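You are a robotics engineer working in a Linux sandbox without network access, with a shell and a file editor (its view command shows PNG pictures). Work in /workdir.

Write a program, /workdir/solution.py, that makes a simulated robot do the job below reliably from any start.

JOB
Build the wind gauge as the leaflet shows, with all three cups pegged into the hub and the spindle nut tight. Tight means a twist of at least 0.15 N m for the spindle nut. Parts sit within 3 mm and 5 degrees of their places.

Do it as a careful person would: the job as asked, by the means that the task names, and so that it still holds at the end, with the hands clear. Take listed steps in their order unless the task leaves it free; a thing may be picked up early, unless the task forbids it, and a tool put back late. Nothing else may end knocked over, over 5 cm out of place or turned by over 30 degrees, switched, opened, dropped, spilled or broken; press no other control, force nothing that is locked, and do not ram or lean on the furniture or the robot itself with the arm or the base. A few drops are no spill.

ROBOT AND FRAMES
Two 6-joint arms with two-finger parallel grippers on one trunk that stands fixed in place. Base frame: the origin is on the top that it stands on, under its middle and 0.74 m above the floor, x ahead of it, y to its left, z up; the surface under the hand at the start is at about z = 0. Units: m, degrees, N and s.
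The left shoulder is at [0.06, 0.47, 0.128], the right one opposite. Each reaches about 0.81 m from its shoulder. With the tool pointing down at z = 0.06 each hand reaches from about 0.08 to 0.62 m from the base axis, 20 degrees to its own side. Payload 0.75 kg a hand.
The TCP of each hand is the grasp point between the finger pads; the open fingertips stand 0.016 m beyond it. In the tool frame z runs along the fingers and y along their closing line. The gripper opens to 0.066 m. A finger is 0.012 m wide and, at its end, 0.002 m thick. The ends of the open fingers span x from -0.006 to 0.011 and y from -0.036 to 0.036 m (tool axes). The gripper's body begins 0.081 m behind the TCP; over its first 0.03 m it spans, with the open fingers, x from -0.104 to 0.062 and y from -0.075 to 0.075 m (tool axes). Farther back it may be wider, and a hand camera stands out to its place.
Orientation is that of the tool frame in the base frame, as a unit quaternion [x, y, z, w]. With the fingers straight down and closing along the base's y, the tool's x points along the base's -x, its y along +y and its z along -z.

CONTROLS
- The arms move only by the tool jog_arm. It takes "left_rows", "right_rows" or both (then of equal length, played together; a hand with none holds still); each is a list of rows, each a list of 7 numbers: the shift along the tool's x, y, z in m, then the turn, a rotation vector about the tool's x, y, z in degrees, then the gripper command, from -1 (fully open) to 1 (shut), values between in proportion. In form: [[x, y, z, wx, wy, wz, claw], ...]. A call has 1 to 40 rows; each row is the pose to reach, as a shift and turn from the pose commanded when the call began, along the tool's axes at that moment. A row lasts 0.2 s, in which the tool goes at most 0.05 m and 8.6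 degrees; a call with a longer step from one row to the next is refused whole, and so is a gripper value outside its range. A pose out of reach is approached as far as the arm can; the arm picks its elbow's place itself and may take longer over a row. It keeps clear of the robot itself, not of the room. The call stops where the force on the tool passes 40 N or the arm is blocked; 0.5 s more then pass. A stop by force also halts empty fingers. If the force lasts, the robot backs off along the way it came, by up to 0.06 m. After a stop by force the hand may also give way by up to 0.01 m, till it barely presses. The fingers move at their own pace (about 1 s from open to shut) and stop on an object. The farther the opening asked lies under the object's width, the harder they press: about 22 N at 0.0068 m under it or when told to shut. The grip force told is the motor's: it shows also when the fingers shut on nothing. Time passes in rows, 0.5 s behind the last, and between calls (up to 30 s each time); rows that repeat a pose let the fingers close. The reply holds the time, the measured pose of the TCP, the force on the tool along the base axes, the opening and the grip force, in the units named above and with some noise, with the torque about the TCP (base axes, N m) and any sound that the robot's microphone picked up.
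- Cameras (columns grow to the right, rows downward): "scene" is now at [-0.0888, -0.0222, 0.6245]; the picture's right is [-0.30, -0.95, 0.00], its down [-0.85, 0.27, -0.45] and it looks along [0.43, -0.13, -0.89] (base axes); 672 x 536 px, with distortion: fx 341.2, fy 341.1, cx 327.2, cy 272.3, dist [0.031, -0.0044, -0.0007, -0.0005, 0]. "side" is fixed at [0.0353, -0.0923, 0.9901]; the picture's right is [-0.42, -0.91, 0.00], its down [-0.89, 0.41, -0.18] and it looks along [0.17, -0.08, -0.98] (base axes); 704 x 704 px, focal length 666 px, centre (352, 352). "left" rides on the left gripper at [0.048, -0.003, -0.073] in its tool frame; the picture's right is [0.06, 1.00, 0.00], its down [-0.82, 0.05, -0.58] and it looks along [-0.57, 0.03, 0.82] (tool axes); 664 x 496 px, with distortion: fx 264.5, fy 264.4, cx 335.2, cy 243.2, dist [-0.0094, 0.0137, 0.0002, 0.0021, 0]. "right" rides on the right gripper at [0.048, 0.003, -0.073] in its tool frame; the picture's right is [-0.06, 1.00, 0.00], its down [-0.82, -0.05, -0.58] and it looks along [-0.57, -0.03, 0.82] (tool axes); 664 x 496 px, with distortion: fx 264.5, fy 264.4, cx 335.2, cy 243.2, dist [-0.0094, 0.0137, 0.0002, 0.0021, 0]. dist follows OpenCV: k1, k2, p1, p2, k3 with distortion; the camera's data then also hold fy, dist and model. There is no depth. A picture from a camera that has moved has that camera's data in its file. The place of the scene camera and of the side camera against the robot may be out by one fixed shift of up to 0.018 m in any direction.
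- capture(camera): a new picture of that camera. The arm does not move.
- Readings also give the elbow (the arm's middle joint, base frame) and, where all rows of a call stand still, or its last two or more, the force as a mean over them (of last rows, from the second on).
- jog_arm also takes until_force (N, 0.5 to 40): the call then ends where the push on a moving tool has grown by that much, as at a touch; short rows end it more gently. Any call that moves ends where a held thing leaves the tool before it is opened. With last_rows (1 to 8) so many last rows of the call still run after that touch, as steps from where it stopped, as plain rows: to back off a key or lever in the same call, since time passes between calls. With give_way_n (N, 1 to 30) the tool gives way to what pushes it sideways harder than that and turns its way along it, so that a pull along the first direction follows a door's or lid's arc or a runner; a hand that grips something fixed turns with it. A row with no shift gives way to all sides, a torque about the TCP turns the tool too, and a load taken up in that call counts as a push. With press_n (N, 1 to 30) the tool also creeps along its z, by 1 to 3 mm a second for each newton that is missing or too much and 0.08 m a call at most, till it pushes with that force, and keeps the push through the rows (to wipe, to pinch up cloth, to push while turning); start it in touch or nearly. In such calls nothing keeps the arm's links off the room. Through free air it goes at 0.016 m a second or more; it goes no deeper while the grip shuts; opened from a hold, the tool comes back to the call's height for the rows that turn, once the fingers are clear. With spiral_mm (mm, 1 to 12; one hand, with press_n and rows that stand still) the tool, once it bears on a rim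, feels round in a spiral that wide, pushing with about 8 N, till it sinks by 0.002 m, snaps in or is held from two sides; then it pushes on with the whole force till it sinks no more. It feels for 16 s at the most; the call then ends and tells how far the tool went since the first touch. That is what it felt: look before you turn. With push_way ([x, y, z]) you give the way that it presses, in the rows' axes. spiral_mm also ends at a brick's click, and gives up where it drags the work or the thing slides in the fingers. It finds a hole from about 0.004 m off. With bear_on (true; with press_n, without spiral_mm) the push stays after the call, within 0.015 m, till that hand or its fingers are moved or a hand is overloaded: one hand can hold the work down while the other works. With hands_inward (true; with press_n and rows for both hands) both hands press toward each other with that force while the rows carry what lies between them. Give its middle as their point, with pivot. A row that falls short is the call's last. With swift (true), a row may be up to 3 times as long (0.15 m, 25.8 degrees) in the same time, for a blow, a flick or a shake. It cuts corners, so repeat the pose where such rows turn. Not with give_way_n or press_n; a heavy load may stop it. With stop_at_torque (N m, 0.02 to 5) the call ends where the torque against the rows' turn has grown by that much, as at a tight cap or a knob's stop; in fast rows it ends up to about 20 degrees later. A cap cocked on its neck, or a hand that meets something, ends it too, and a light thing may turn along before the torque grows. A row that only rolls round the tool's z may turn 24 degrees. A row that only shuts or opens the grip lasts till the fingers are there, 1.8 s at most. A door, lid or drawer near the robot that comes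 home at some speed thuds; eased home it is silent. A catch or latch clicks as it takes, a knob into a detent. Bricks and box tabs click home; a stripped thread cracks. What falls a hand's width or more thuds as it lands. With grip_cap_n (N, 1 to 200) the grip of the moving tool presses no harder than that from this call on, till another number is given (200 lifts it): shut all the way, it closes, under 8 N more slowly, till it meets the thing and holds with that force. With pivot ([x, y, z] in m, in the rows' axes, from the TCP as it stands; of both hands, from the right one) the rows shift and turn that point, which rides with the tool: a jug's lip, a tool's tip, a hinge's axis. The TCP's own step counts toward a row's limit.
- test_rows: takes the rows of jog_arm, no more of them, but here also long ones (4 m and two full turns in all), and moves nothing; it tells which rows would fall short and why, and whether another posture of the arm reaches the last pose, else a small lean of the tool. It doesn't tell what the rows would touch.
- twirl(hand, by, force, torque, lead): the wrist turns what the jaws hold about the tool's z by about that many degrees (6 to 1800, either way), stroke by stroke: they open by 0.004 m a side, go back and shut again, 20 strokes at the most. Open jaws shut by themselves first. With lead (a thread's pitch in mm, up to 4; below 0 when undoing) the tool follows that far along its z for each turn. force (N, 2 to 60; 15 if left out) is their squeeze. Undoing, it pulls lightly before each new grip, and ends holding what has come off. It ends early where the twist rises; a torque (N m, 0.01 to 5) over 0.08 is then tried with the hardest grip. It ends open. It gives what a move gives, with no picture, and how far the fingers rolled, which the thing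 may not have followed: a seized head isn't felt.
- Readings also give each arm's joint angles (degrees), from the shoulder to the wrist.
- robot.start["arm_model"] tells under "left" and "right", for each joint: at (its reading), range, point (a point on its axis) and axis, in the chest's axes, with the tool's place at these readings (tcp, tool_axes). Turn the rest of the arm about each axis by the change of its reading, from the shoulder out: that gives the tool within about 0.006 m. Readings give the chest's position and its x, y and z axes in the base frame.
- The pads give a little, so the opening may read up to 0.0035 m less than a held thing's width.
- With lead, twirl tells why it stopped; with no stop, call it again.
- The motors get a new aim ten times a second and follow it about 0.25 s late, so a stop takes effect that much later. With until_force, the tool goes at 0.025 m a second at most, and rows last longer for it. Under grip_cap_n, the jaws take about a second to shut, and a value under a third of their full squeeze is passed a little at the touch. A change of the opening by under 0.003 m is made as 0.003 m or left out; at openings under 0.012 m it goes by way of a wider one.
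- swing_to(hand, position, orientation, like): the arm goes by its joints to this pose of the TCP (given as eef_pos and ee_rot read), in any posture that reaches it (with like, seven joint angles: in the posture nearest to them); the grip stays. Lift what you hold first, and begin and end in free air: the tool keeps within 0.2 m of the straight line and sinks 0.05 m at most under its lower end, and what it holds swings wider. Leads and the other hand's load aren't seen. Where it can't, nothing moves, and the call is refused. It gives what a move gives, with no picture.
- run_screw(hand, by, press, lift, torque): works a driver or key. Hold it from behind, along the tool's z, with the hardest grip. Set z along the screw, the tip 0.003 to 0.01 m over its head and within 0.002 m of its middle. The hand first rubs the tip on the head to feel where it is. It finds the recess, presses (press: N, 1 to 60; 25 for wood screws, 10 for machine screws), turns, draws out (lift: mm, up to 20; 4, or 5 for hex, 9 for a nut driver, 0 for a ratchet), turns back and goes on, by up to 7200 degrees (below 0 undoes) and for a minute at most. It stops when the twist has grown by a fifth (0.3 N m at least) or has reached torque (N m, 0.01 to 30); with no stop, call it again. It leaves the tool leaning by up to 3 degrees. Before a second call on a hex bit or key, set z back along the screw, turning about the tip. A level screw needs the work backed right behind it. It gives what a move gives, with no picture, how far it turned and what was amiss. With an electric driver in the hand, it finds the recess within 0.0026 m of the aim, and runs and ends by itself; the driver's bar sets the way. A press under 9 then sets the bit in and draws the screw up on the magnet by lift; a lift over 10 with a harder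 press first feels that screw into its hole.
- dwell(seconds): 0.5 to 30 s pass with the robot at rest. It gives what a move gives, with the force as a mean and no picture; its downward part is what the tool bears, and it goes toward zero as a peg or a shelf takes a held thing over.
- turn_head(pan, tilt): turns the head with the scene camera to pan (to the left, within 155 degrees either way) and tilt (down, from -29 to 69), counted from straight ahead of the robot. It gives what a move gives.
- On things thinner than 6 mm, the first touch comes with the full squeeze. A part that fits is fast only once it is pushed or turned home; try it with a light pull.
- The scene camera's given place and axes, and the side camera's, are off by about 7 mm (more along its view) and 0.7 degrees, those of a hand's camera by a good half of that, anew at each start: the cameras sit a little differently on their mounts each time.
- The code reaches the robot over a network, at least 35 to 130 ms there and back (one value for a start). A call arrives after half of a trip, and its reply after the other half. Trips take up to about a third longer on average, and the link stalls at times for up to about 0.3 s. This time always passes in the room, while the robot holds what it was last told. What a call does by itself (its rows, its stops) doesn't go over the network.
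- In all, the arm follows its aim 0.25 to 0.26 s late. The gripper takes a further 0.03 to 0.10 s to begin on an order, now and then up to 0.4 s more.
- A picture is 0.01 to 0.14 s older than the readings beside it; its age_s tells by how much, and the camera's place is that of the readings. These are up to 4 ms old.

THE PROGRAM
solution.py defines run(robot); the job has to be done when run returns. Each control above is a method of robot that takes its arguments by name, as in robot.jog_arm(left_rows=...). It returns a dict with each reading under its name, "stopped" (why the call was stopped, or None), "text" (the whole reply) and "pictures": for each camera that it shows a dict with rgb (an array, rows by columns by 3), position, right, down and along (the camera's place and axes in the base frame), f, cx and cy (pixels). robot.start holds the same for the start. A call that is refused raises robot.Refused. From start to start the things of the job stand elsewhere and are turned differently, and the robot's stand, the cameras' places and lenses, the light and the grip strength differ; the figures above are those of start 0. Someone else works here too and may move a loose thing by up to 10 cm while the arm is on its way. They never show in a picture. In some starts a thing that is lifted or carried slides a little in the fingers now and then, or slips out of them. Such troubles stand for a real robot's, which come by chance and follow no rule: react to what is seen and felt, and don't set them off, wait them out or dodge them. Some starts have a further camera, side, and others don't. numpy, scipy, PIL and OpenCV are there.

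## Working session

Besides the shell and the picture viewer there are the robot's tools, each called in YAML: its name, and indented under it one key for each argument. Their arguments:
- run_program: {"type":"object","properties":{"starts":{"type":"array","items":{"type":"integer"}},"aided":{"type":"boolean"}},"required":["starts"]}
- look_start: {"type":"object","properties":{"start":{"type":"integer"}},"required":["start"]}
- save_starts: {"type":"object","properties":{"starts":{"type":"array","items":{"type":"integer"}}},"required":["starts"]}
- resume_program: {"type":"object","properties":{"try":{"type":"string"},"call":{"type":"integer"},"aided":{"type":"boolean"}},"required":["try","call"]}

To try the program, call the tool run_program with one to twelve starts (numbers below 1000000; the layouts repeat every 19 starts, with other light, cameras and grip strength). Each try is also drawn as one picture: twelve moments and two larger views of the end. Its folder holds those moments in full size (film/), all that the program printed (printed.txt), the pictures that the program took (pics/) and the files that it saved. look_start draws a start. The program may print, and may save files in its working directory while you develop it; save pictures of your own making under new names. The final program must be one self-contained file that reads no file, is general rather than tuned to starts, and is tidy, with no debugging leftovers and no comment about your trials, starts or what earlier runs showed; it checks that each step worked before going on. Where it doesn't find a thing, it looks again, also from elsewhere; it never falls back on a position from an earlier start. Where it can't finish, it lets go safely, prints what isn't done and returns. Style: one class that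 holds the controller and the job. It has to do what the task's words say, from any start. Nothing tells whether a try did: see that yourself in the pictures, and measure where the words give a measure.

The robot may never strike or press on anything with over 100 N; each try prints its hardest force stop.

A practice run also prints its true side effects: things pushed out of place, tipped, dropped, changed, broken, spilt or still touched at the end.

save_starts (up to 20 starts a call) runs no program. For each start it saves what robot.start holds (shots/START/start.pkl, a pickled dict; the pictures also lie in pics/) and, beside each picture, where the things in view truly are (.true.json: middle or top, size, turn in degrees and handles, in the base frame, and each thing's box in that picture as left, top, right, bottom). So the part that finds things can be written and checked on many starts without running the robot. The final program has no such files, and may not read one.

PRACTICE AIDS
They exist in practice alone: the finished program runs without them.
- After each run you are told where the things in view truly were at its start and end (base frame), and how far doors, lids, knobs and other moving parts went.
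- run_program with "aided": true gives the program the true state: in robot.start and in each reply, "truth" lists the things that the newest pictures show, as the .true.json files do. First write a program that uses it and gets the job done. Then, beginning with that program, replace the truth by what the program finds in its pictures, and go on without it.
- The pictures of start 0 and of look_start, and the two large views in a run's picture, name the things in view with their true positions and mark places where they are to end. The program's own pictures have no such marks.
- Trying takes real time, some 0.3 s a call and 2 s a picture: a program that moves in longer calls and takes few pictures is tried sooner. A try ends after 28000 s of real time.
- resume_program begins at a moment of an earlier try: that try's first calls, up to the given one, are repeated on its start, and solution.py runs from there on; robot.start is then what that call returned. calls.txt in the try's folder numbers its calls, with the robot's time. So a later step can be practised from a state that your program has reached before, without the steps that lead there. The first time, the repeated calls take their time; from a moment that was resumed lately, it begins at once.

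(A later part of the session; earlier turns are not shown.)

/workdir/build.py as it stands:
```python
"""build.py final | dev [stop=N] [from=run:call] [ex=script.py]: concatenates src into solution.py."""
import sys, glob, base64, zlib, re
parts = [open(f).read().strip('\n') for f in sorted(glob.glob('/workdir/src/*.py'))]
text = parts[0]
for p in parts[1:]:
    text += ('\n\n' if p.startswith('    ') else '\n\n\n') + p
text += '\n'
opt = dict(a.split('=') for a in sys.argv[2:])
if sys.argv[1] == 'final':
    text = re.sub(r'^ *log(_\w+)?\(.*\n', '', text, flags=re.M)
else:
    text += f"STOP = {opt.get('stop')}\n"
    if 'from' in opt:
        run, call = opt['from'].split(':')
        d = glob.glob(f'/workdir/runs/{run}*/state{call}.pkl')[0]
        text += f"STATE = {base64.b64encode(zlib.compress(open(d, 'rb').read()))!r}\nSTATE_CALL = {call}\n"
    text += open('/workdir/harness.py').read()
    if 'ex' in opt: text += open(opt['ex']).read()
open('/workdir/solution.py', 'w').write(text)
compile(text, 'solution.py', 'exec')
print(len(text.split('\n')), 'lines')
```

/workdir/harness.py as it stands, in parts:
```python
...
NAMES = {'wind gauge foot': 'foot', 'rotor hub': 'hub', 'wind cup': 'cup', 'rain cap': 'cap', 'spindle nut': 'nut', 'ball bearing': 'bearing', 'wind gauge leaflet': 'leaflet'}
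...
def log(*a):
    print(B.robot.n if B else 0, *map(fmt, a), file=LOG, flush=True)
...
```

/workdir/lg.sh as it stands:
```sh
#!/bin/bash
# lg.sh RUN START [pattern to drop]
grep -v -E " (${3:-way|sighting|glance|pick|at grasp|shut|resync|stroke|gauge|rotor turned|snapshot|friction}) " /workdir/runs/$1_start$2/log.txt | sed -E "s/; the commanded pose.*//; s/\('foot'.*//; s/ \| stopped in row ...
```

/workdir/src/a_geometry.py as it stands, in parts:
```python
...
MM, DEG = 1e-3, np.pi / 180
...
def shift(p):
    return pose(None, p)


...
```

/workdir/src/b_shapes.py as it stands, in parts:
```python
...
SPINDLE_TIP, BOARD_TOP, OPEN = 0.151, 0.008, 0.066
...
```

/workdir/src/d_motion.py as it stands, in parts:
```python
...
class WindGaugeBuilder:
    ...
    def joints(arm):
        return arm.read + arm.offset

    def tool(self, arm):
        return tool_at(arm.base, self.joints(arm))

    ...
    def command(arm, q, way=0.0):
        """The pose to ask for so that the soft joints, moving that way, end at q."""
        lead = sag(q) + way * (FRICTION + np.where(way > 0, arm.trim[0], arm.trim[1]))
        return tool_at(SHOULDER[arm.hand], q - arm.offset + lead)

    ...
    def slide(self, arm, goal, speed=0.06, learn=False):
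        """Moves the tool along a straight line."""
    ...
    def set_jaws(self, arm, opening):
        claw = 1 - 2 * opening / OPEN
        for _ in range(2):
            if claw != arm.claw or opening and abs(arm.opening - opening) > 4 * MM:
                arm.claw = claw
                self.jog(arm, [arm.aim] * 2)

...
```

run_program:
  starts: [21858,89537,10764,40653,19298,78069,70926,74442,60024,33617,15558,76879]
  aided: false

```text
start 21858: the program ran to its end; ended at 1011 s after 563 calls; force stops 0; side effects: none; picture: runs/035_start21858/film.png
truly, at the start (base frame, m): ball bearing middle [0.406, -0.304, 0.015], turned -168.0 degrees; rotor hub middle [0.332, -0.28, 0.024], turned -90.0 degrees; wind cup middle [0.216, 0.05, 0.009], turned 147.0 degrees; wind cup middle [0.339, 0.184, 0.033], turned -90.0 degrees; wind cup middle [0.071, 0.118, 0.009], turned 66.0 degrees; rain cap middle [0.315, -0.416, 0.006], turned -14.0 degrees; spindle nut middle [0.18, -0.357, 0.011], turned -53.0 degrees; wind gauge hub board middle [0.337, -0.29, 0.012], turned -90.0 degrees; wind gauge cup board middle [0.337, 0.19, 0.015], turned -90.0 degrees; wind gauge leaflet middle [0.603, -0.075, 0.133], turned -90.0 degrees; wind gauge foot middle [0.337, -0.05, 0.076], turned -90.0 degrees
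truly, at the end (base frame, m): ball bearing middle [0.336, -0.05, 0.087], turned 120.0 degrees; rotor hub middle [0.337, -0.051, 0.11], turned 52.0 degrees; wind cup middle [0.275, -0.033, 0.119], turned 172.0 degrees; wind cup middle [0.352, -0.113, 0.119], turned -68.0 degrees; wind cup middle [0.384, -0.006, 0.118], turned 52.0 degrees; rain cap middle [0.337, -0.05, 0.131], turned 14.0 degrees; spindle nut middle [0.337, -0.05, 0.145], turned -177.0 degrees; wind gauge hub board middle [0.337, -0.29, 0.012], turned -90.0 degrees; wind gauge cup board middle [0.339, 0.19, 0.015], turned -90.0 degrees
The wind gauge is built and its nut is tight.

start 89537: the program ran to its end; ended at 1103 s after 595 calls; force stops 0; side effects: none; picture: runs/035_start89537/film.png
truly, at the start (base frame, m): ball bearing middle [0.361, -0.202, 0.007], turned 94.0 degrees; rotor hub middle [0.332, -0.33, 0.024], turned -90.0 degrees; wind cup middle [0.152, -0.182, 0.009], turned 16.0 degrees; wind cup middle [0.339, 0.134, 0.033], turned -90.0 degrees; wind cup middle [0.422, 0.031, 0.009], turned 170.0 degrees; rain cap middle [0.243, -0.266, 0.014], turned 29.0 degrees; spindle nut middle [0.464, -0.137, 0.007], turned 113.0 degrees; wind gauge foot middle [0.337, -0.1, 0.076], turned -90.0 degrees; wind gauge cup board middle [0.337, 0.14, 0.015], turned -90.0 degrees; wind gauge hub board middle [0.337, -0.34, 0.012], turned -90.0 degrees; wind gauge leaflet middle [0.607, -0.097, 0.133], turned -88.0 degrees
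truly, at the end (base frame, m): ball bearing middle [0.337, -0.1, 0.087], turned 30.0 degrees; rotor hub middle [0.337, -0.1, 0.11], turned -28.0 degrees; wind cup middle [0.388, -0.138, 0.119], turned -28.0 degrees; wind cup middle [0.344, -0.036, 0.119], turned 92.0 degrees; wind cup middle [0.278, -0.125, 0.119], turned -148.0 degrees; rain cap middle [0.337, -0.1, 0.131], turned -45.0 degrees; spindle nut middle [0.337, -0.1, 0.145], turned 64.0 degrees; wind gauge hub board middle [0.337, -0.34, 0.012], turned -90.0 degrees; wind gauge cup board middle [0.335, 0.139, 0.015], turned -90.0 degrees; wind gauge foot middle [0.337, -0.1, 0.076], turned -90.0 degrees
The wind gauge is built and its nut is tight.

start 10764: the program ran to its end; ended at 1091 s after 601 calls; force stops 0; side effects: none; picture: runs/035_start10764/film.png
truly, at the start (base frame, m): ball bearing middle [0.415, -0.193, 0.007], turned 143.0 degrees; rotor hub middle [0.332, -0.28, 0.024], turned -90.0 degrees; wind cup middle [0.517, 0.208, 0.011], turned 69.0 degrees; wind cup middle [0.339, 0.184, 0.033], turned -90.0 degrees; wind cup middle [0.153, -0.02, 0.009], turned -70.0 degrees; rain cap middle [0.351, -0.42, 0.006], turned 81.0 degrees; spindle nut middle [0.232, -0.128, 0.007], turned -67.0 degrees; wind gauge cup board middle [0.337, 0.19, 0.015], turned -90.0 degrees; wind gauge foot middle [0.337, -0.05, 0.076], turned -90.0 degrees; wind gauge hub board middle [0.337, -0.29, 0.012], turned -90.0 degrees; wind gauge leaflet middle [0.609, -0.071, 0.133], turned -91.0 degrees
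truly, at the end (base frame, m): ball bearing middle [0.337, -0.05, 0.087], turned 67.0 degrees; rotor hub middle [0.337, -0.05, 0.11], turned -36.0 degrees; wind cup middle [0.274, -0.067, 0.118], turned -156.0 degrees; wind cup middle [0.353, 0.012, 0.118], turned 84.0 degrees; wind cup middle [0.383, -0.096, 0.119], turned -36.0 degrees; rain cap middle [0.337, -0.05, 0.131], turned 34.0 degrees; spindle nut middle [0.337, -0.05, 0.145], turned 102.0 degrees; wind gauge hub board middle [0.337, -0.29, 0.012], turned -90.0 degrees; wind gauge cup board middle [0.337, 0.19, 0.015], turned -90.0 degrees
The wind gauge is built and its nut is tight.

start 40653: the program ran to its end; ended at 1163 s after 679 calls; force stops 0; side effects: none; picture: runs/035_start40653/film.png
truly, at the start (base frame, m): ball bearing middle [0.328, -0.434, 0.007], turned 178.0 degrees; rotor hub middle [0.332, -0.28, 0.024], turned -90.0 degrees; wind cup middle [0.136, 0.142, 0.009], turned -62.0 degrees; wind cup middle [0.316, 0.174, 0.033], turned -88.0 degrees; wind cup middle [0.433, 0.272, 0.012], turned 41.0 degrees; rain cap middle [0.196, -0.057, 0.006], turned 168.0 degrees; spindle nut middle [0.446, -0.122, 0.007], turned -103.0 degrees; wind gauge foot middle [0.337, -0.05, 0.076], turned -90.0 degrees; wind gauge cup board middle [0.314, 0.18, 0.015], turned -88.0 degrees; wind gauge hub board middle [0.337, -0.29, 0.012], turned -90.0 degrees; wind gauge leaflet middle [0.611, -0.029, 0.133], turned -89.0 degrees
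truly, at the end (base frame, m): ball bearing middle [0.337, -0.051, 0.087], turned -105.0 degrees; rotor hub middle [0.337, -0.05, 0.11], turned -90.0 degrees; wind cup middle [0.327, -0.114, 0.118], turned -90.0 degrees; wind cup middle [0.286, -0.011, 0.119], turned 150.0 degrees; wind cup middle [0.397, -0.027, 0.119], turned 30.0 degrees; rain cap middle [0.337, -0.05, 0.131], turned 41.0 degrees; spindle nut middle [0.337, -0.05, 0.145], turned 55.0 degrees; wind gauge hub board middle [0.337, -0.29, 0.012], turned -90.0 degrees; wind gauge cup board middle [0.316, 0.177, 0.015], turned -89.0 degrees
Setback: the fingers did not get hold
The wind gauge is built and its nut is tight.

start 19298: the program ran to its end; ended at 1226 s after 649 calls; force stops 0; side effects: none; picture: runs/035_start19298/film.png
truly, at the start (base frame, m): ball bearing middle [0.32, -0.165, 0.007], turned -135.0 degrees; rotor hub middle [0.329, -0.283, 0.024], turned -92.0 degrees; wind cup middle [0.185, 0.07, 0.009], turned 38.0 degrees; wind cup middle [0.331, 0.171, 0.033], turned -94.0 degrees; wind cup middle [0.413, 0.091, 0.012], turned -137.0 degrees; rain cap middle [0.212, -0.038, 0.006], turned 91.0 degrees; spindle nut middle [0.478, -0.315, 0.015], turned -77.0 degrees; wind gauge foot middle [0.337, -0.05, 0.076], turned -90.0 degrees; wind gauge cup board middle [0.33, 0.177, 0.015], turned -94.0 degrees; wind gauge hub board middle [0.334, -0.293, 0.012], turned -92.0 degrees; wind gauge leaflet middle [0.608, -0.043, 0.133], turned -89.0 degrees
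truly, at the end (base frame, m): ball bearing middle [0.337, -0.05, 0.087], turned -76.0 degrees; rotor hub middle [0.337, -0.05, 0.11], turned 139.0 degrees; wind cup middle [0.4, -0.038, 0.118], turned 19.0 degrees; wind cup middle [0.295, 0.0, 0.119], turned 139.0 degrees; wind cup middle [0.315, -0.11, 0.118], turned -101.0 degrees; rain cap middle [0.337, -0.049, 0.131], turned 23.0 degrees; spindle nut middle [0.337, -0.05, 0.145], turned 178.0 degrees; wind gauge hub board middle [0.334, -0.293, 0.012], turned -92.0 degrees; wind gauge cup board middle [0.329, 0.177, 0.015], turned -94.0 degrees
The wind gauge is built and its nut is tight.

start 78069: the program ran to its end; ended at 1144 s after 633 calls; force stops 0; side effects: none; picture: runs/035_start78069/film.png
truly, at the start (base frame, m): ball bearing middle [0.445, -0.099, 0.007], turned 68.0 degrees; rotor hub middle [0.314, -0.293, 0.024], turned -87.0 degrees; wind cup middle [0.312, 0.05, 0.009], turned -22.0 degrees; wind cup middle [0.339, 0.184, 0.033], turned -90.0 degrees; wind cup middle [0.151, 0.04, 0.009], turned -161.0 degrees; rain cap middle [0.182, -0.08, 0.006], turned 96.0 degrees; spindle nut middle [0.216, -0.314, 0.015], turned -128.0 degrees; wind gauge cup board middle [0.337, 0.19, 0.015], turned -90.0 degrees; wind gauge foot middle [0.337, -0.05, 0.076], turned -90.0 degrees; wind gauge hub board middle [0.32, -0.302, 0.012], turned -87.0 degrees; wind gauge leaflet middle [0.61, -0.038, 0.133], turned -90.0 degrees
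truly, at the end (base frame, m): ball bearing middle [0.338, -0.051, 0.087], turned 84.0 degrees; rotor hub middle [0.338, -0.051, 0.11], turned -159.0 degrees; wind cup middle [0.275, -0.065, 0.119], turned -159.0 degrees; wind cup middle [0.357, 0.011, 0.118], turned 81.0 degrees; wind cup middle [0.382, -0.098, 0.119], turned -39.0 degrees; rain cap middle [0.338, -0.051, 0.131], turned -167.0 degrees; spindle nut middle [0.337, -0.051, 0.145], turned -70.0 degrees; wind gauge hub board middle [0.32, -0.302, 0.012], turned -87.0 degrees; wind gauge cup board middle [0.338, 0.189, 0.015], turned -90.0 degrees
The wind gauge is built and its nut is tight.

start 70926: the program ran to its end; ended at 1177 s after 638 calls; force stops 0; side effects: none; picture: runs/035_start70926/film.png
truly, at the start (base frame, m): ball bearing middle [0.417, -0.351, 0.015], turned -115.0 degrees; rotor hub middle [0.326, -0.292, 0.024], turned -84.0 degrees; wind cup middle [0.18, 0.206, 0.012], turned 161.0 degrees; wind cup middle [0.328, 0.168, 0.033], turned -89.0 degrees; wind cup middle [0.424, 0.162, 0.017], turned -163.0 degrees; rain cap middle [0.427, -0.232, 0.014], turned 146.0 degrees; spindle nut middle [0.481, -0.356, 0.015], turned 122.0 degrees; wind gauge foot middle [0.337, -0.05, 0.076], turned -90.0 degrees; wind gauge cup board middle [0.325, 0.174, 0.015], turned -89.0 degrees; wind gauge hub board middle [0.332, -0.301, 0.012], turned -84.0 degrees; wind gauge leaflet middle [0.611, -0.056, 0.133], turned -92.0 degrees
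truly, at the end (base frame, m): ball bearing middle [0.337, -0.05, 0.087], turned -92.0 degrees; rotor hub middle [0.337, -0.05, 0.11], turned 142.0 degrees; wind cup middle [0.4, -0.035, 0.118], turned 22.0 degrees; wind cup middle [0.293, -0.003, 0.118], turned 142.0 degrees; wind cup middle [0.319, -0.112, 0.118], turned -98.0 degrees; rain cap middle [0.337, -0.05, 0.131], turned 155.0 degrees; spindle nut middle [0.337, -0.05, 0.145], turned -51.0 degrees; wind gauge hub board middle [0.332, -0.301, 0.012], turned -84.0 degrees; wind gauge cup board middle [0.324, 0.174, 0.015], turned -89.0 degrees
Setback: the cup had to be put down for a better hold
Setback: the cup had to be put down for a better hold
The wind gauge is built and its nut is tight.

start 74442: the program ran to its end; ended at 1278 s after 692 calls; force stops 0; side effects: none; picture: runs/035_start74442/film.png
truly, at the start (base frame, m): ball bearing middle [0.23, -0.413, 0.007], turned 104.0 degrees; rotor hub middle [0.312, -0.266, 0.024], turned -89.0 degrees; wind cup middle [0.129, -0.029, 0.009], turned -35.0 degrees; wind cup middle [0.318, 0.162, 0.033], turned -91.0 degrees; wind cup middle [0.231, 0.132, 0.017], turned -99.0 degrees; rain cap middle [0.309, -0.184, 0.012], turned 102.0 degrees; spindle nut middle [0.162, -0.112, 0.007], turned -138.0 degrees; wind gauge foot middle [0.337, -0.05, 0.076], turned -90.0 degrees; wind gauge cup board middle [0.316, 0.168, 0.015], turned -91.0 degrees; wind gauge hub board middle [0.317, -0.276, 0.012], turned -89.0 degrees; wind gauge leaflet middle [0.603, -0.064, 0.133], turned -91.0 degrees
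truly, at the end (base frame, m): ball bearing middle [0.337, -0.051, 0.087], turned -91.0 degrees; rotor hub middle [0.337, -0.051, 0.11], turned 68.0 degrees; wind cup middle [0.272, -0.05, 0.118], turned -172.0 degrees; wind cup middle [0.37, 0.005, 0.118], turned 68.0 degrees; wind cup middle [0.369, -0.107, 0.119], turned -52.0 degrees; rain cap middle [0.336, -0.05, 0.131], turned 130.0 degrees; spindle nut middle [0.337, -0.05, 0.145], turned -98.0 degrees; wind gauge hub board middle [0.317, -0.276, 0.012], turned -89.0 degrees; wind gauge cup board middle [0.316, 0.168, 0.015], turned -91.0 degrees
Setback: the cup slipped out of the fingers
Setback: no hand can get at the cup
Setback: the cup does not sit right
The wind gauge is built and its nut is tight.

start 60024: the program ran to its end; ended at 1142 s after 596 calls; force stops 6, the hardest at 40 N; side effects: none; picture: runs/035_start60024/film.png
truly, at the start (base frame, m): ball bearing middle [0.239, -0.215, 0.015], turned -172.0 degrees; rotor hub middle [0.332, -0.28, 0.024], turned -90.0 degrees; wind cup middle [0.227, 0.039, 0.009], turned 13.0 degrees; wind cup middle [0.339, 0.184, 0.033], turned -90.0 degrees; wind cup middle [0.18, 0.169, 0.015], turned 11.0 degrees; rain cap middle [0.247, -0.429, 0.006], turned -19.0 degrees; spindle nut middle [0.183, -0.161, 0.007], turned 20.0 degrees; wind gauge cup board middle [0.337, 0.19, 0.015], turned -90.0 degrees; wind gauge foot middle [0.337, -0.05, 0.076], turned -90.0 degrees; wind gauge hub board middle [0.337, -0.29, 0.012], turned -90.0 degrees; wind gauge leaflet middle [0.612, -0.061, 0.133], turned -89.0 degrees
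truly, at the end (base frame, m): ball bearing middle [0.401, -0.054, 0.087], turned 117.0 degrees; rotor hub middle [0.401, -0.054, 0.11], turned 17.0 degrees; wind cup middle [0.361, -0.003, 0.118], turned 137.0 degrees; wind cup middle [0.465, -0.045, 0.118], turned 17.0 degrees; wind cup middle [0.376, -0.114, 0.119], turned -103.0 degrees; rain cap middle [0.401, -0.055, 0.131], turned -65.0 degrees; spindle nut middle [0.401, -0.054, 0.145], turned 45.0 degrees; wind gauge hub board middle [0.337, -0.29, 0.012], turned -90.0 degrees; wind gauge cup board middle [0.337, 0.189, 0.015], turned -90.0 degrees
Setback: the cup slipped out of the fingers
Setback: the right arm was stopped on its way
Setback: the right hand met something
Setback: the right hand met something
Setback: the right hand met something
Setback: the right arm was stopped on its way
The wind gauge is built and its nut is tight.

start 33617: the program ran to its end; ended at 1245 s after 692 calls; force stops 0; side effects: none; picture: runs/035_start33617/film.png
truly, at the start (base frame, m): ball bearing middle [0.229, -0.104, 0.007], turned -113.0 degrees; rotor hub middle [0.323, -0.396, 0.024], turned -101.0 degrees; wind cup middle [0.287, -0.028, 0.009], turned 57.0 degrees; wind cup middle [0.339, 0.084, 0.033], turned -90.0 degrees; wind cup middle [0.41, -0.049, 0.009], turned -18.0 degrees; rain cap middle [0.417, -0.383, 0.014], turned 157.0 degrees; spindle nut middle [0.239, -0.178, 0.007], turned 95.0 degrees; wind gauge foot middle [0.337, -0.15, 0.076], turned -90.0 degrees; wind gauge cup board middle [0.337, 0.09, 0.015], turned -90.0 degrees; wind gauge hub board middle [0.326, -0.407, 0.012], turned -101.0 degrees; wind gauge leaflet middle [0.602, -0.15, 0.133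], turned -90.0 degrees
truly, at the end (base frame, m): ball bearing middle [0.338, -0.149, 0.087], turned -88.0 degrees; rotor hub middle [0.337, -0.15, 0.11], turned -25.0 degrees; wind cup middle [0.341, -0.085, 0.118], turned 95.0 degrees; wind cup middle [0.391, -0.185, 0.119], turned -25.0 degrees; wind cup middle [0.28, -0.179, 0.119], turned -145.0 degrees; rain cap middle [0.337, -0.15, 0.131], turned -8.0 degrees; spindle nut middle [0.337, -0.15, 0.145], turned 62.0 degrees; wind gauge hub board middle [0.326, -0.407, 0.012], turned -101.0 degrees; wind gauge foot middle [0.337, -0.15, 0.076], turned -90.0 degrees; wind gauge cup board middle [0.336, 0.089, 0.015], turned -90.0 degrees
Setback: the cup slipped out of the fingers
Setback: the cup is no longer where it was
The wind gauge is built and its nut is tight.

start 15558: the program ran to its end; ended at 967 s after 524 calls; force stops 0; side effects: none; picture: runs/035_start15558/film.png
truly, at the start (base frame, m): ball bearing middle [0.182, -0.366, 0.013], turned -122.0 degrees; rotor hub middle [0.332, -0.28, 0.024], turned -90.0 degrees; wind cup middle [0.195, 0.028, 0.009], turned -114.0 degrees; wind cup middle [0.311, 0.167, 0.033], turned -93.0 degrees; wind cup middle [0.388, 0.18, 0.019], turned 119.0 degrees; rain cap middle [0.111, -0.271, 0.006], turned 179.0 degrees; spindle nut middle [0.139, -0.111, 0.007], turned -158.0 degrees; wind gauge foot middle [0.337, -0.05, 0.076], turned -90.0 degrees; wind gauge hub board middle [0.337, -0.29, 0.012], turned -90.0 degrees; wind gauge cup board middle [0.309, 0.173, 0.015], turned -92.0 degrees; wind gauge leaflet middle [0.606, -0.074, 0.133], turned -91.0 degrees
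truly, at the end (base frame, m): ball bearing middle [0.338, -0.05, 0.087], turned 90.0 degrees; rotor hub middle [0.337, -0.05, 0.11], turned -76.0 degrees; wind cup middle [0.343, -0.114, 0.118], turned -76.0 degrees; wind cup middle [0.279, -0.023, 0.119], turned 164.0 degrees; wind cup middle [0.39, -0.013, 0.119], turned 44.0 degrees; rain cap middle [0.337, -0.05, 0.131], turned 178.0 degrees; spindle nut middle [0.338, -0.05, 0.145], turned -94.0 degrees; wind gauge hub board middle [0.337, -0.29, 0.012], turned -90.0 degrees; wind gauge cup board middle [0.308, 0.175, 0.015], turned -92.0 degrees
The wind gauge is built and its nut is tight.

start 76879: the program ran to its end; ended at 1022 s after 541 calls; force stops 0; side effects: none; picture: runs/035_start76879/film.png
truly, at the start (base frame, m): ball bearing middle [0.29, -0.168, 0.007], turned -16.0 degrees; rotor hub middle [0.282, -0.28, 0.024], turned -90.0 degrees; wind cup middle [0.199, 0.295, 0.01], turned 177.0 degrees; wind cup middle [0.278, 0.184, 0.033], turned -96.0 degrees; wind cup middle [0.133, 0.148, 0.015], turned -53.0 degrees; rain cap middle [0.401, 0.02, 0.006], turned 5.0 degrees; spindle nut middle [0.066, -0.112, 0.007], turned 179.0 degrees; wind gauge foot middle [0.287, -0.05, 0.076], turned -90.0 degrees; wind gauge cup board middle [0.277, 0.19, 0.015], turned -96.0 degrees; wind gauge leaflet middle [0.56, -0.046, 0.133], turned -89.0 degrees; wind gauge hub board middle [0.287, -0.29, 0.012], turned -90.0 degrees
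truly, at the end (base frame, m): ball bearing middle [0.288, -0.05, 0.087], turned 30.0 degrees; rotor hub middle [0.287, -0.05, 0.11], turned -81.0 degrees; wind cup middle [0.342, -0.016, 0.119], turned 39.0 degrees; wind cup middle [0.23, -0.018, 0.119], turned 159.0 degrees; wind cup middle [0.288, -0.114, 0.118], turned -81.0 degrees; rain cap middle [0.287, -0.049, 0.131], turned 124.0 degrees; spindle nut middle [0.287, -0.05, 0.145], turned -133.0 degrees; wind gauge hub board middle [0.287, -0.29, 0.012], turned -90.0 degrees; wind gauge cup board middle [0.275, 0.191, 0.015], turned -95.0 degrees
The wind gauge is built and its nut is tight.
```

```bash
cd /workdir; W=190 ./lg.sh 035 60024 "sighting|glance|cup seen|snapshot|friction|stroke" | sed -n '14,140p'
```

```text
28 way 2 15.00 [22. 25. 70.]
31 way 2 15.00 [22. 25. 70.]
34 way 2 15.00 [22. 25. 70.]
37 way 2 15.00 [22. 25. 70.]
40 way 2 7.22 [22. 25. 70.]
43 cal 11 [1.1 0.7 0.5 1.8 1.7] [335.  -51.5] [ 1.2 -0.6  0.3 -6.1 -0.7  1.5  0.1  5.6  0.8  0.4  0.  -0.8] [-0.4  0.   0.2  2.8 -0.7  0.3 -0.1 -5.6  0.3  0.5 -0.6 -0.8]
43 cal 12 [0.3 0.4 0.5 0.7 0.9] [335.5 -52.4] [ 1.2 -0.3 -0.1 -6.1 -0.7  1.3  0.1  6.   0.1 -0.3 -0.5 -0.6] [-0.4 -0.   0.2  2.8 -0.7  0.3 -0.1 -6.  -0.  -0.   0.1 -0.2]
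43 way 2 15.00 [22. 25. 70.]
46 leaflet leaflet at [615.2 -59.2 132.5] tilt 0 share 0.00
46 again [-0.  0.  0.]
48 way 2 15.00 [22. 25. 70.]
51 way 2 13.75 [22. 25. 70.]
54 inspect cup at [226.4  37.9   8.5] tilt 89 share 0.69 [0.67 0.47 0.69 0.32 0.39 0.43 0.21 0.19 0.29 0.25] 0.67 0.73
54 way 2 2.61 [22. 25. 70.]
57 way 2 15.00 [22. 25. 70.]
60 inspect cup at [340.5 182.6  31.6] tilt 3 share 0.85 [0.85 0.78 0.47 0.48 0.42 0.31 0.33 0.38 0.30 0.46] 0.65 0.72
60 way 2 15.00 [22. 25. 70.]
63 way 2 15.00 [22. 25. 70.]
66 inspect cup at [180.6 169.1  13.3] tilt 89 share 0.69 [0.69 0.57 0.39 0.52 0.36 0.24 0.32 0.48 0.32 0.28] 0.63 0.72
66 way 2 15.00 [22. 25. 70.]
67 way 2 15.00 [22. 25. 70.]
70 way 2 15.00 [22. 25. 70.]
73 inspect hub at [ 332.  -282.7   21.7] tilt 0 share 0.90 [0.89 0.67 0.47 0.37 0.31 0.34 0.26 0.28 0.37 0.31 0.32 0.19 0.21 0.15] 0.56 0.76
73 way 2 8.28 [22. 25. 70.]
76 way 2 2.00 [22.  25.  66.5]
79 inspect cap at [ 247.4 -432.2    6.4] tilt 0 share 0.91 [0.92 0.85 0.92 0.91 0.11 0.12] 0.64 0.72
79 way 2 2.00 [22.  24.7 67.4]
82 way 3 0.26 [22.  25.  55.4]
86 inspect nut at [ 182.3 -165.4    5.9] tilt 0 share 0.97 [0.97 0.87 0.64 0.80 0.63 0.75 0.81 0.70 0.38 0.43] 0.72 0.78
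86 way 2 2.00 [22.  25.  56.2]
89 way 2 3.83 [22. 25. 70.]
92 inspect bearing at [ 238.2 -218.6   14.1] tilt 0 share 0.86 [0.85 0.55 0.52 0.41 0.38 0.27 0.30] 0.54 0.82
92 plan bearing right 0.40 2.83 [ 54.6 -10.9 128.5   1.   52.5  -5.2] [ 0.1  0.2 -1. ]
92 way 2 2.47 [22. 25. 70.]
94 pick bearing at [ 238.6 -218.4   14.1] tilt 0 share 0.87 [ 0.4  0.2 -0.  -0.   0.   0. ]
98 pick bearing at [ 238.9 -218.3   14. ] tilt 0 share 0.83 [ 0.3  0.2 -0.1 -0.   0.  -0.1]
103 at grasp [ 0.4  1.1  1.2  0.4 -0.  -0. ]
104 shut 28.50
106 load bearing at [ 238.6 -219.6   43.8] tilt 0 share 0.81 [ 0.2 -0.5  0.  -0.2  0.2  0. ]
106 way 3 1.45 [20.4 25.  26.8]
111 load bearing at [356.5 -18.8 177.9] tilt 0 share 0.85 [-0.  -0.   0.3 -0.1  0.3  0. ]
111 rotor turned 0 0
111 gauge  share 0.99 [ 0.7 -0.6  0.5] [-0.1  0.3  0. ]
120 over [336.8 -50.9 180.2]
126 blocked 60.20 57.00
127 TEXT jog_arm the right tool went since the first touch: [0.0004, 0.0004, -0.0007]
127 felt [ 0.6  1.2 -3.   1.4 -0.4 -0.9]
127 lowered bearing -2.96
129 way 2 2.00 [ 8.6 25.  70. ]
130 resync right [-0.6  1.5 -0.1 -0.8 -0.2  0.5] [56.  24.3 65.7 -0.3 81.  -3.2] [56.9  4.1 87.8  0.  68.1 -0. ]
134 way 2 15.00 [22. 25. 70.]
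137 rotor turned 0 0
137 gauge  share 0.95 [ 0.  -0.3 -0.3] [0.1 0.2 0. ]
137 gauge  share 0.94 [ 0.1  0.3 -0.2] [-0.1  0.   0. ]
137 confirm bearing at [335.8 -52.8  86. ] tilt 1 share 0.85 [0.42 0.42] [ 0.1 -0.2 -0.9  0.5  1.  -0. ]
137 plan hub right 0.00 0.00 [ 35.   -0.3 112.4   0.   68.   49.3] [ 0.  0. -1.]
137 way 2 15.00 [22. 25. 70.]
140 pick hub at [ 331.6 -282.9   21.7] tilt 0 share 0.92 [-0.4 -0.2 -0.1 -0.   0.  -0.1]
143 pick hub at [ 331.9 -283.    21.8] tilt 0 share 0.96 [ 0.3 -0.1  0.2  0.  -0.   0.2]
145 at grasp [-0.3 -0.6 -0.7  0.  -0.  -0.1]
146 shut 19.50
148 load hub at [ 331.4 -284.2   53.9] tilt 1 share 0.93 [ 0.1 -0.8 -0.2  0.1 -0.2  0.2]
148 way 2 2.00 [12.7 25.  28.5]
151 load hub at [344.6 -91.6 186.6] tilt 0 share 0.96 [ 0.   0.   0.1 -0.2 -0.  -0.2]
151 rotor turned 0 0
151 gauge  share 0.98 [-0.3  0.3 -0.2] [0.  0.3 0. ]
160 over [336.8 -54.3 192.4]
168 blocked 40.59 36.50
169 TEXT jog_arm the right tool went since the first touch: [0.0002, 0.0, -0.0423]
169 felt [-0.  -0.5 -1.5  1.5 -0.5 -0.1]
169 lowered hub -1.54
171 way 2 15.00 [22. 25. 70.]
172 resync right [ 0.1  0.2 -0.8 -0.4  0.6  0.1] [ 56.3  32.3  46.5   0.4 101.3 131.7] [ 58.9 -12.3 114.7  -2.1  37.7  93.2]
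176 way 2 15.00 [22. 25. 70.]
179 rotor turned 0 0
179 gauge  share 0.92 [-0.2 -0.2 -0.4] [-0. -0.  0.]
179 gauge  share 0.87 [-0.7  0.5 -0.5] [-0.1  0.   0. ]
179 confirm hub at [335.1 -52.1 108.2] tilt 0 share 0.81 [0.60 0.60] [-0.1  0.2 -1.4  0.   0.2  0. ]
179 room cup 0.39 0.44
179 room nut 0.00 1.78
179 plan cup right 1.69 4.28 [ 83.7  31.   73.7 -20.   70.5  77.5] [ 0.1 -1.  -0. ]
179 way 3 2.00 [22.  17.6 69.3]
182 pick cup at [224.1  35.6   8.5] tilt 90 share 0.77 [-2.6 -3.5  0.3  0.3  0.2  1.3]
187 pick cup at [224.7  36.    8.9] tilt 90 share 0.76 [0.6 0.3 0.6 0.5 0.1 0.2]
193 at grasp [ 0.2  0.3 -0.1  0.2  0.1  0.1]
194 shut 6.90
196 load cup at [225.1  34.1  38.8] tilt 90 share 0.85 [ 0.4 -0.6 -0.3 -0.4 -0.1 -0.5]
196 way 4 2.00 [18.1 25.  27.3]
197 TEXT jog_arm stopped in row 6 (right hand): the held thing left the tool
197 SETBACK the cup slipped out of the fingers
198 way 2 5.06 [22. 25. 70.]
199 resync right [-0.   0.1  0.1  0.3 -0.2  0.5] [ 81.8  36.3  28.1 -18.7 108.1  61.8] [ 69.   13.2  73.1 -16.8  82.8  57.6]
203 way 2 15.00 [22. 25. 70.]
206 rotor turned 0 0.59
206 gauge  share 0.92 [ 0.4 -0.5 -0.7] [0.1 0.1 0.6]
206 gauge  share 0.89 [-0.2  0.1 -1.4] [ 0.3 -0.1 -1.2]
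206 confirm cup at [342.4  13.3 131. ] tilt 0 share 0.05 [0.04 0.03] [-2.9  1.9 11.9 -0.3  0.3 -0.7]
206 confirm cup at [342.4  13.3 131. ] tilt 0 share 0.05 [0.04 0.03] [-2.9  1.9 11.9 -0.3  0.3 -0.7]
206 confirm cup at [342.4  13.3 131. ] tilt 0 share 0.05 [0.04 0.03] [-2.9  1.9 11.9 -0.3  0.3 -0.7]
206 way 2 15.00 [22. 25. 70.]
209 way 2 9.77 [22. 25. 70.]
212 way 2 4.11 [22. 25. 70.]
215 inspect cup at [134.5 -75.1  11.5] tilt 92 share 0.83 [0.83 0.81 0.28 0.26 0.18 0.31 0.23 0.25 0.27 0.21] 0.64 0.76
215 plan cup right 5.14 6.89 [ 69.7  15.7 100.3  19.8  66.6  84. ] [-0.2  1.  -0. ]
215 way 2 5.49 [22. 25. 70.]
216 way 3 2.00 [22.  21.8 61.1]
219 pick cup at [135.7 -79.2  11.6] tilt 92 share 0.69 [ 1.4 -5.2 -0.3 -0.  -0.4  1.3]
223 pick cup at [134.4 -79.8  12.1] tilt 92 share 0.65 [-1.2 -1.1 -0.5 -0.6 -1.1  0.5]
229 at grasp [ 1.1 -0.3  3.7  0.2  0.2 -0.2]
230 shut 7.20
232 load cup at [136.3 -76.2  43.7] tilt 92 share 0.89 [-0.3 -0.2  0.   0.3 -1.3  0.3]
232 way 4 1.98 [22. 25. 27.]
238 load cup at [ 367.5 -120.4  174.3] tilt 1 share 0.83 [ 0.5 -0.3 -1.3  0.3  0.9  0.2]
238 rotor turned 0 0.30
238 gauge  share 0.72 [-0.2  0.1 -1.4] [ 0.3 -0.4  0.2]
249 over [371.7 -87.7 139.2]
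252 blocked 14.24 11.30
253 TEXT jog_arm the right tool went since the first touch: [-0.001, -0.0023, -0.0032]
253 felt [-0.8 -2.1 -1.7  2.6 -1.7 -1. ]
253 lowered cup -1.68
255 way 3 2.00 [22.  -1.3  5.5]
256 resync right [-0.4  1.2  0.5 -1.2  1.3  0.1] [ 30.2  23.1 135.8 -47.1 -74.2 105.5] [ 30.2   3.8 134.1 -53.9 -60.7 122.9]
261 way 2 15.00 [22. 25. 70.]
264 rotor turned -18 1.01
264 gauge  share 0.84 [-0.2 -0.1 -1. ] [ 0.1  0.  -1.2]
264 gauge  share 0.88 [-0.2 -0.3 -0.3] [-0.1  0.2 -0.1]
264 confirm cup at [ 369.4 -107.9  116.4] tilt 5 share 0.91 [0.64 0.62] [-0.9  1.   0.9  5.2  0.4  0.3]
```

View /workdir/runs/035_start60024/film.png

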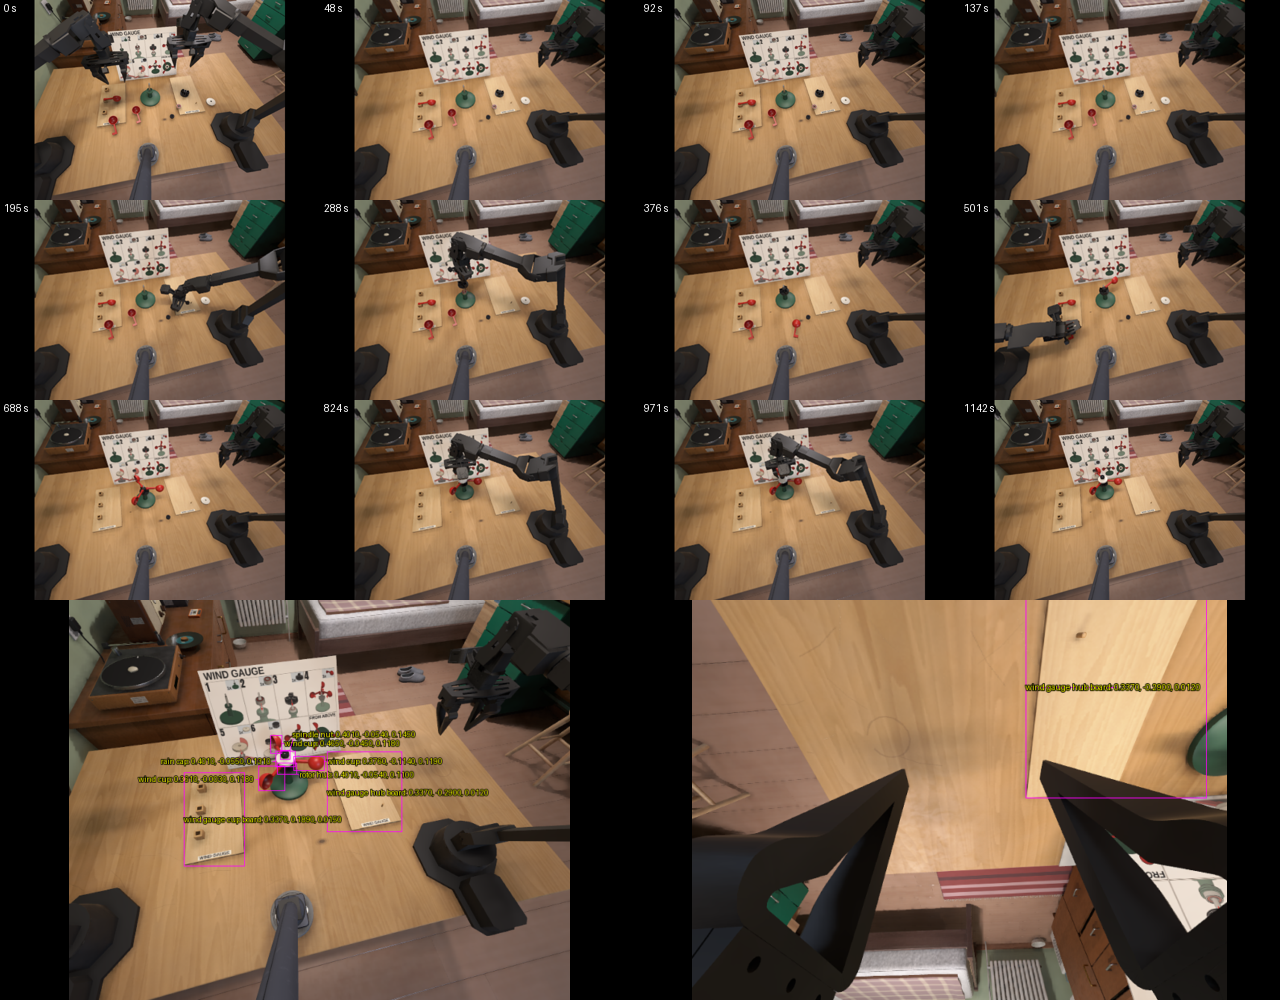

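```bash
cd /workdir && awk '$1>=330 && $1<=430' runs/035_start60024/log.txt | grep -v "cup seen\|snapshot\| pick \|at grasp" | cut -c1-210; ls runs/035_start60024/state*
```

```text
331 shut 19.50
334 way 2 4.11 [22. 25. 70.]
338 way 2 9.17 [22. 25. 70.]
341 rotor turned -3 1.30
341 gauge  share 0.87 [ 0.8  0.  -0.3] [0.2 0.2 0.1]
341 gauge  share 0.89 [ 0.2  0.8 -0.6] [0.1 0.1 0.5]
341 plan cup left 1.06 1.32 [-51.5  19.1  88.2  11.5  82.2  35.8] [-0.2  0.  -1. ]
341 way 2 15.00 [22. 25. 70.]
342 way 2 14.40 [22. 25. 70.]
358 shut 7.20
360 load cup at [339.1 180.9  64.1] tilt 2 share 0.83 [-0.4 -0.4  0.8 -0.1 -1.6  0.1]
360 way 2 2.00 [11.3 25.  30. ]
365 load cup at [311.1   6.7 181.7] tilt 10 share 0.78 [ 4.3 -0.3 -5.4  0.  10.  -0.2]
365 rotor turned 0 0.83
365 gauge  share 0.89 [-0.   0.2  0.5] [-0.1 -0.3 -0.5]
376 over [296.  -22.9 150.1]
383 lowered cup 1.22
385 way 2 2.00 [21.5 25.  70. ]
389 way 2 15.00 [22. 25. 70.]
392 rotor turned 0 1.81
392 gauge  share 0.82 [ 0.2  0.3 -0.6] [ 0.1 -0.3 -0.3]
392 gauge  share 0.88 [ 0.4 -0.8 -0.1] [ 0.1 -0.   0.2]
392 confirm cup at [291.   -7.1 118. ] tilt 4 share 0.76 [0.59 0.58] [ 1.7 -0.5  0.8 -0.4 -3.7  0.4]
392 plan cap right 0.00 1.17 [ 12.2 -25.3 142.4   0.   63.   88.5] [ 0.  0. -1.]
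392 way 2 15.00 [22. 25. 70.]
393 way 2 2.00 [22.  25.  69.9]
403 shut 54.90
405 load cap at [ 245.8 -431.7   37. ] tilt 1 share 0.98 [ 0.1 -0.6  0.   0.1 -0.1  0. ]
405 way 2 1.18 [18.5 25.  28.8]
410 load cap at [371.5 -73.2 175.9] tilt 0 share 0.85 [ 0.  -0.   0.1  0.1 -0.1  0. ]
410 rotor turned 0 1.03
410 gauge  share 0.91 [-0.7 -0.1  0.3] [0.2 0.2 1.7]
419 over [339.  -53.8 173.9]
423 blocked 20.55 17.50
424 TEXT jog_arm the right tool went since the first touch: [0.0001, -0.0006, -0.0035]
424 felt [ 0.  -0.2 -4.2  2.8 -1.7  0.2]
424 lowered cap -4.21
426 FORCE jog_arm right [-14.00 -23.60 -24.30]
426 way 2 1.57 [-1.7 25.  70. ]
427 TEXT jog_arm stopped in row 6 (right hand): the force on the tool passed its limit at 40 N (the readings are from after the stop); the commanded pose is now the measured one
428 resync right [-0.1  0.1 -0.1  0.1 -0.7 -0.1] [56.8 11.1 92.  -1.1 62.  91.1] [56.  34.  55.2  0.4 96.7 86.9]
429 SETBACK the right arm was stopped on its way
430 TEXT jog_arm stopped in row 7 (right hand): the force on the tool passed its limit at 40 N (the readings are from after the stop); the commanded pose is now the measured one
430 SETBACK the right hand met something
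runs/035_start60024/state137.pkl
runs/035_start60024/state179.pkl
runs/035_start60024/state264.pkl
runs/035_start60024/state317.pkl
runs/035_start60024/state392.pkl
runs/035_start60024/state493.pkl
runs/035_start60024/state595.pkl
runs/035_start60024/state92.pkl
```

```bash
cd /workdir && awk '$1>=430 && $1<=500' runs/035_start60024/log.txt | grep -v "cup seen\|snapshot\| pick \|at grasp" | sed 's/(the readings.*//' | cut -c1-190; ls runs/035_start60024/o04[0-9]*; ls runs/035_start60024/film | head -12
```

```text
430 TEXT jog_arm stopped in row 7 (right hand): the force on the tool passed its limit at 40 N 
430 SETBACK the right hand met something
431 TEXT jog_arm stopped in row 6 (right hand): the force on the tool passed its limit at 40 N 
431 SETBACK the right hand met something
432 TEXT jog_arm stopped in row 4 (right hand): the force on the tool passed its limit at 40 N 
432 SETBACK the right hand met something
432 way 2 2.00 [ 3.2 25.  70. ]
433 TEXT jog_arm stopped in row 3 (right hand): the force on the tool passed its limit at 40 N 
434 resync right [ 0.4  0.7 -1.7  0.4  0.7  0.4] [ 58.5  42.3  38.7  -4.4 109.3  92.3] [ 55.9  48.8  27.1   0.6 118.1  88.1]
435 SETBACK the right arm was stopped on its way
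435 way 2 2.00 [ 5.8 25.  70. ]
436 TEXT jog_arm stopped in row 4 (right hand): the force on the tool passed its limit at 40 N 
437 resync right [ 0.8  4.4 -9.4 -0.1  4.7  0.5] [ 50.3  41.6  38.2   1.4 114.   76.3] [ 56.2  49.6  25.2   1.1 118.7  88. ]
438 SETBACK the right arm was stopped on its way
438 way 2 2.00 [ 2.1 25.  70. ]
441 way 2 13.80 [22. 25. 70.]
444 rotor turned 51 0.05
444 gauge  share 0.06 [ 0.2 -0.3  0.2] [-0.1 -0.  -0.4]
444 SETBACK the gauge is not where it was
444 way 2 15.00 [22. 25. 70.]
447 leaflet leaflet at [627.6 -56.7 132.5] tilt 0 share 0.00
447 way 2 15.00 [22. 25. 70.]
450 way 2 15.00 [22. 25. 70.]
453 rotor turned -57 1.41
453 gauge  share 0.86 [-0.8  1.2 -0.5] [-0.2 -0.   0.5]
453 gauge  share 0.89 [-0.6  0.6 -0.4] [ 0.   0.2 -0.1]
453 confirm cap at [398.4 -55.3 130.8] tilt 1 share 0.86 [0.32 0.32] [-0.5 -0.6 -0.6  0.5 -0.7  0. ]
453 plan nut right 0.81 0.88 [ 77.4   1.4 116.9 -11.3  62.4 -83.2] [ 0.2 -0.  -1. ]
453 way 2 2.00 [22.  25.  69.8]
465 shut 24.90
467 load nut at [ 181.9 -163.4   36.5] tilt 0 share 0.70 [-0.5 -0.4 -0.1 -0.1  0.7 -0. ]
467 way 2 1.61 [22.  25.  27.4]
471 load nut at [358.7 -54.  178.1] tilt 1 share 0.75 [ 0.1 -0.   0.1 -0.1  0.6 -0. ]
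471 rotor turned 0 0.80
471 gauge  share 0.98 [0.4 0.6 0.3] [-0.   0.2  0. ]
480 over [393.7 -54.4 177.4]
484 lowered nut 2.32
486 way 2 2.00 [10.8 25.  70. ]
490 way 2 15.00 [22. 25. 70.]
493 rotor turned 0 1.12
493 gauge  share 0.84 [ 0.  -0.7 -1. ] [0.2 0.  0.7]
493 gauge  share 0.89 [-0.3 -0.7 -1.1] [ 0.2 -0.4 -0.7]
493 confirm nut at [399.  -55.2 151. ] tilt 2 share 0.93 [0.69 0.69] [ 0.1  0.  -0.  -1.6  0.3  0. ]
493 way 2 2.00 [16.6 25.  70. ]
497 gauge  share 0.87 [ 1.   1.  -0.2] [-0.1  0.4 -0. ]
runs/035_start60024/o0400_pick0.jpg
runs/035_start60024/o0405_load0.jpg
runs/035_start60024/o0410_gauge0.jpg
runs/035_start60024/o0410_load0.jpg
runs/035_start60024/o0444_gauge0.jpg
runs/035_start60024/o0447_leaflet0.jpg
runs/035_start60024/o0453_confirm0.jpg
runs/035_start60024/o0453_confirm1.jpg
runs/035_start60024/o0453_gauge0.jpg
runs/035_start60024/o0457_pick0.jpg
runs/035_start60024/o0460_pick0.jpg
runs/035_start60024/o0467_load0.jpg
runs/035_start60024/o0471_gauge0.jpg
runs/035_start60024/o0471_load0.jpg
runs/035_start60024/o0493_confirm0.jpg
runs/035_start60024/o0493_confirm1.jpg
runs/035_start60024/o0493_gauge0.jpg
runs/035_start60024/o0497_gauge0.jpg
00_0s.png
01_48s.png
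02_92s.png
03_137s.png
04_195s.png
05_288s.png
06_376s.png
07_501s.png
08_688s.png
09_824s.png
10_971s.png
11_1142s.png
```

```bash
cd /workdir && sed -n '419,432p' runs/035_start60024/calls.txt; cat > ex/hook.py <<'EOF'

def snap(b, tag):
    for cam in ('right', 'left', 'scene'):
        r = b.robot.r.capture(camera=cam); b.robot.n += 1
        cv2.imwrite(f'{tag}_{cam}.png', r['pictures'][cam]['rgb'][..., ::-1])
        if cam == 'right': log(tag, [(NAMES[t['name']], t['centre'], t['yaw'], t['tilt']) for t in r.get('truth', []) if NAMES.get(t['name']) in ('cap', 'foot', 'hub', 'cup')])
    l = b.robot.last; a = b.right
    log(tag, b.tool(a)[:3, 3] / MM, b.tool(a)[:3, 2] * 57, b.tool(a)[:3, 1] * 57, 'open', a.opening / MM, l['right_contact_force'], l['right_torque'], l['right_grasp_force'])
def experiment(b):
    a = b.right; a.claw = 1.0; a.parked = False; a.aim = b.command(a, b.joints(a))
    snap(b, 'a')
    b.set_jaws(a, OPEN)
    snap(b, 'b')
    T = b.tool(a)
    for k in range(1, 5):
        b.slide(a, shift(0.012 * k * Z) @ T)
        snap(b, f'c{k}')
EOF
python3 build.py dev from=035_start60024:392 ex=ex/hook.py
```

```text
419 721.4 s jog_arm
420 722.5 s jog_arm
421 723.8 s jog_arm
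422 724.9 s jog_arm
423 726.1 s jog_arm
424 744.8 s jog_arm
425 746.1 s jog_arm
426 747.9 s jog_arm
427 749.9 s jog_arm
428 751.4 s jog_arm
429 752.3 s swing_to
430 754.1 s jog_arm
431 755.9 s jog_arm
432 757.4 s jog_arm
1698 lines
```

resume_program:
  try: "035_start60024"
  call: 424
  aided: true

```text
start 60024: the program ran to its end; ended at 755 s after 23 calls; force stops 0; side effects: wind cap is still touched; wind hub does not stay where it was left; wind cup1 does not stay where it was left; wind cup2 does not stay where it was left; wind bearing does not stay where it was left; wind foot does not stay where it was left; picture: runs/036_start60024/film.png
truly, at the start (base frame, m): ball bearing middle [0.239, -0.215, 0.015], turned -172.0 degrees; rotor hub middle [0.332, -0.28, 0.024], turned -90.0 degrees; wind cup middle [0.227, 0.039, 0.009], turned 13.0 degrees; wind cup middle [0.339, 0.184, 0.033], turned -90.0 degrees; wind cup middle [0.18, 0.169, 0.015], turned 11.0 degrees; rain cap middle [0.247, -0.429, 0.006], turned -19.0 degrees; spindle nut middle [0.183, -0.161, 0.007], turned 20.0 degrees; wind gauge cup board middle [0.337, 0.19, 0.015], turned -90.0 degrees; wind gauge foot middle [0.337, -0.05, 0.076], turned -90.0 degrees; wind gauge hub board middle [0.337, -0.29, 0.012], turned -90.0 degrees; wind gauge leaflet middle [0.612, -0.061, 0.133], turned -89.0 degrees
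truly, at the end (base frame, m): ball bearing middle [0.335, -0.053, 0.093], turned -171.0 degrees; rotor hub middle [0.333, -0.055, 0.116], turned 143.0 degrees; wind cup middle [0.316, -0.118, 0.118], turned -96.0 degrees; wind cup middle [0.287, -0.01, 0.125], turned 143.0 degrees; wind cup middle [0.395, -0.039, 0.13], turned 23.0 degrees; rain cap middle [0.331, -0.057, 0.139], turned 13.0 degrees; spindle nut middle [0.183, -0.161, 0.007], turned 20.0 degrees; wind gauge foot middle [0.335, -0.052, 0.081], turned -89.0 degrees; wind gauge hub board middle [0.337, -0.29, 0.012], turned -90.0 degrees; wind gauge leaflet middle [0.612, -0.061, 0.133], turned -89.0 degrees; wind gauge cup board middle [0.337, 0.189, 0.015], turned -90.0 degrees
```

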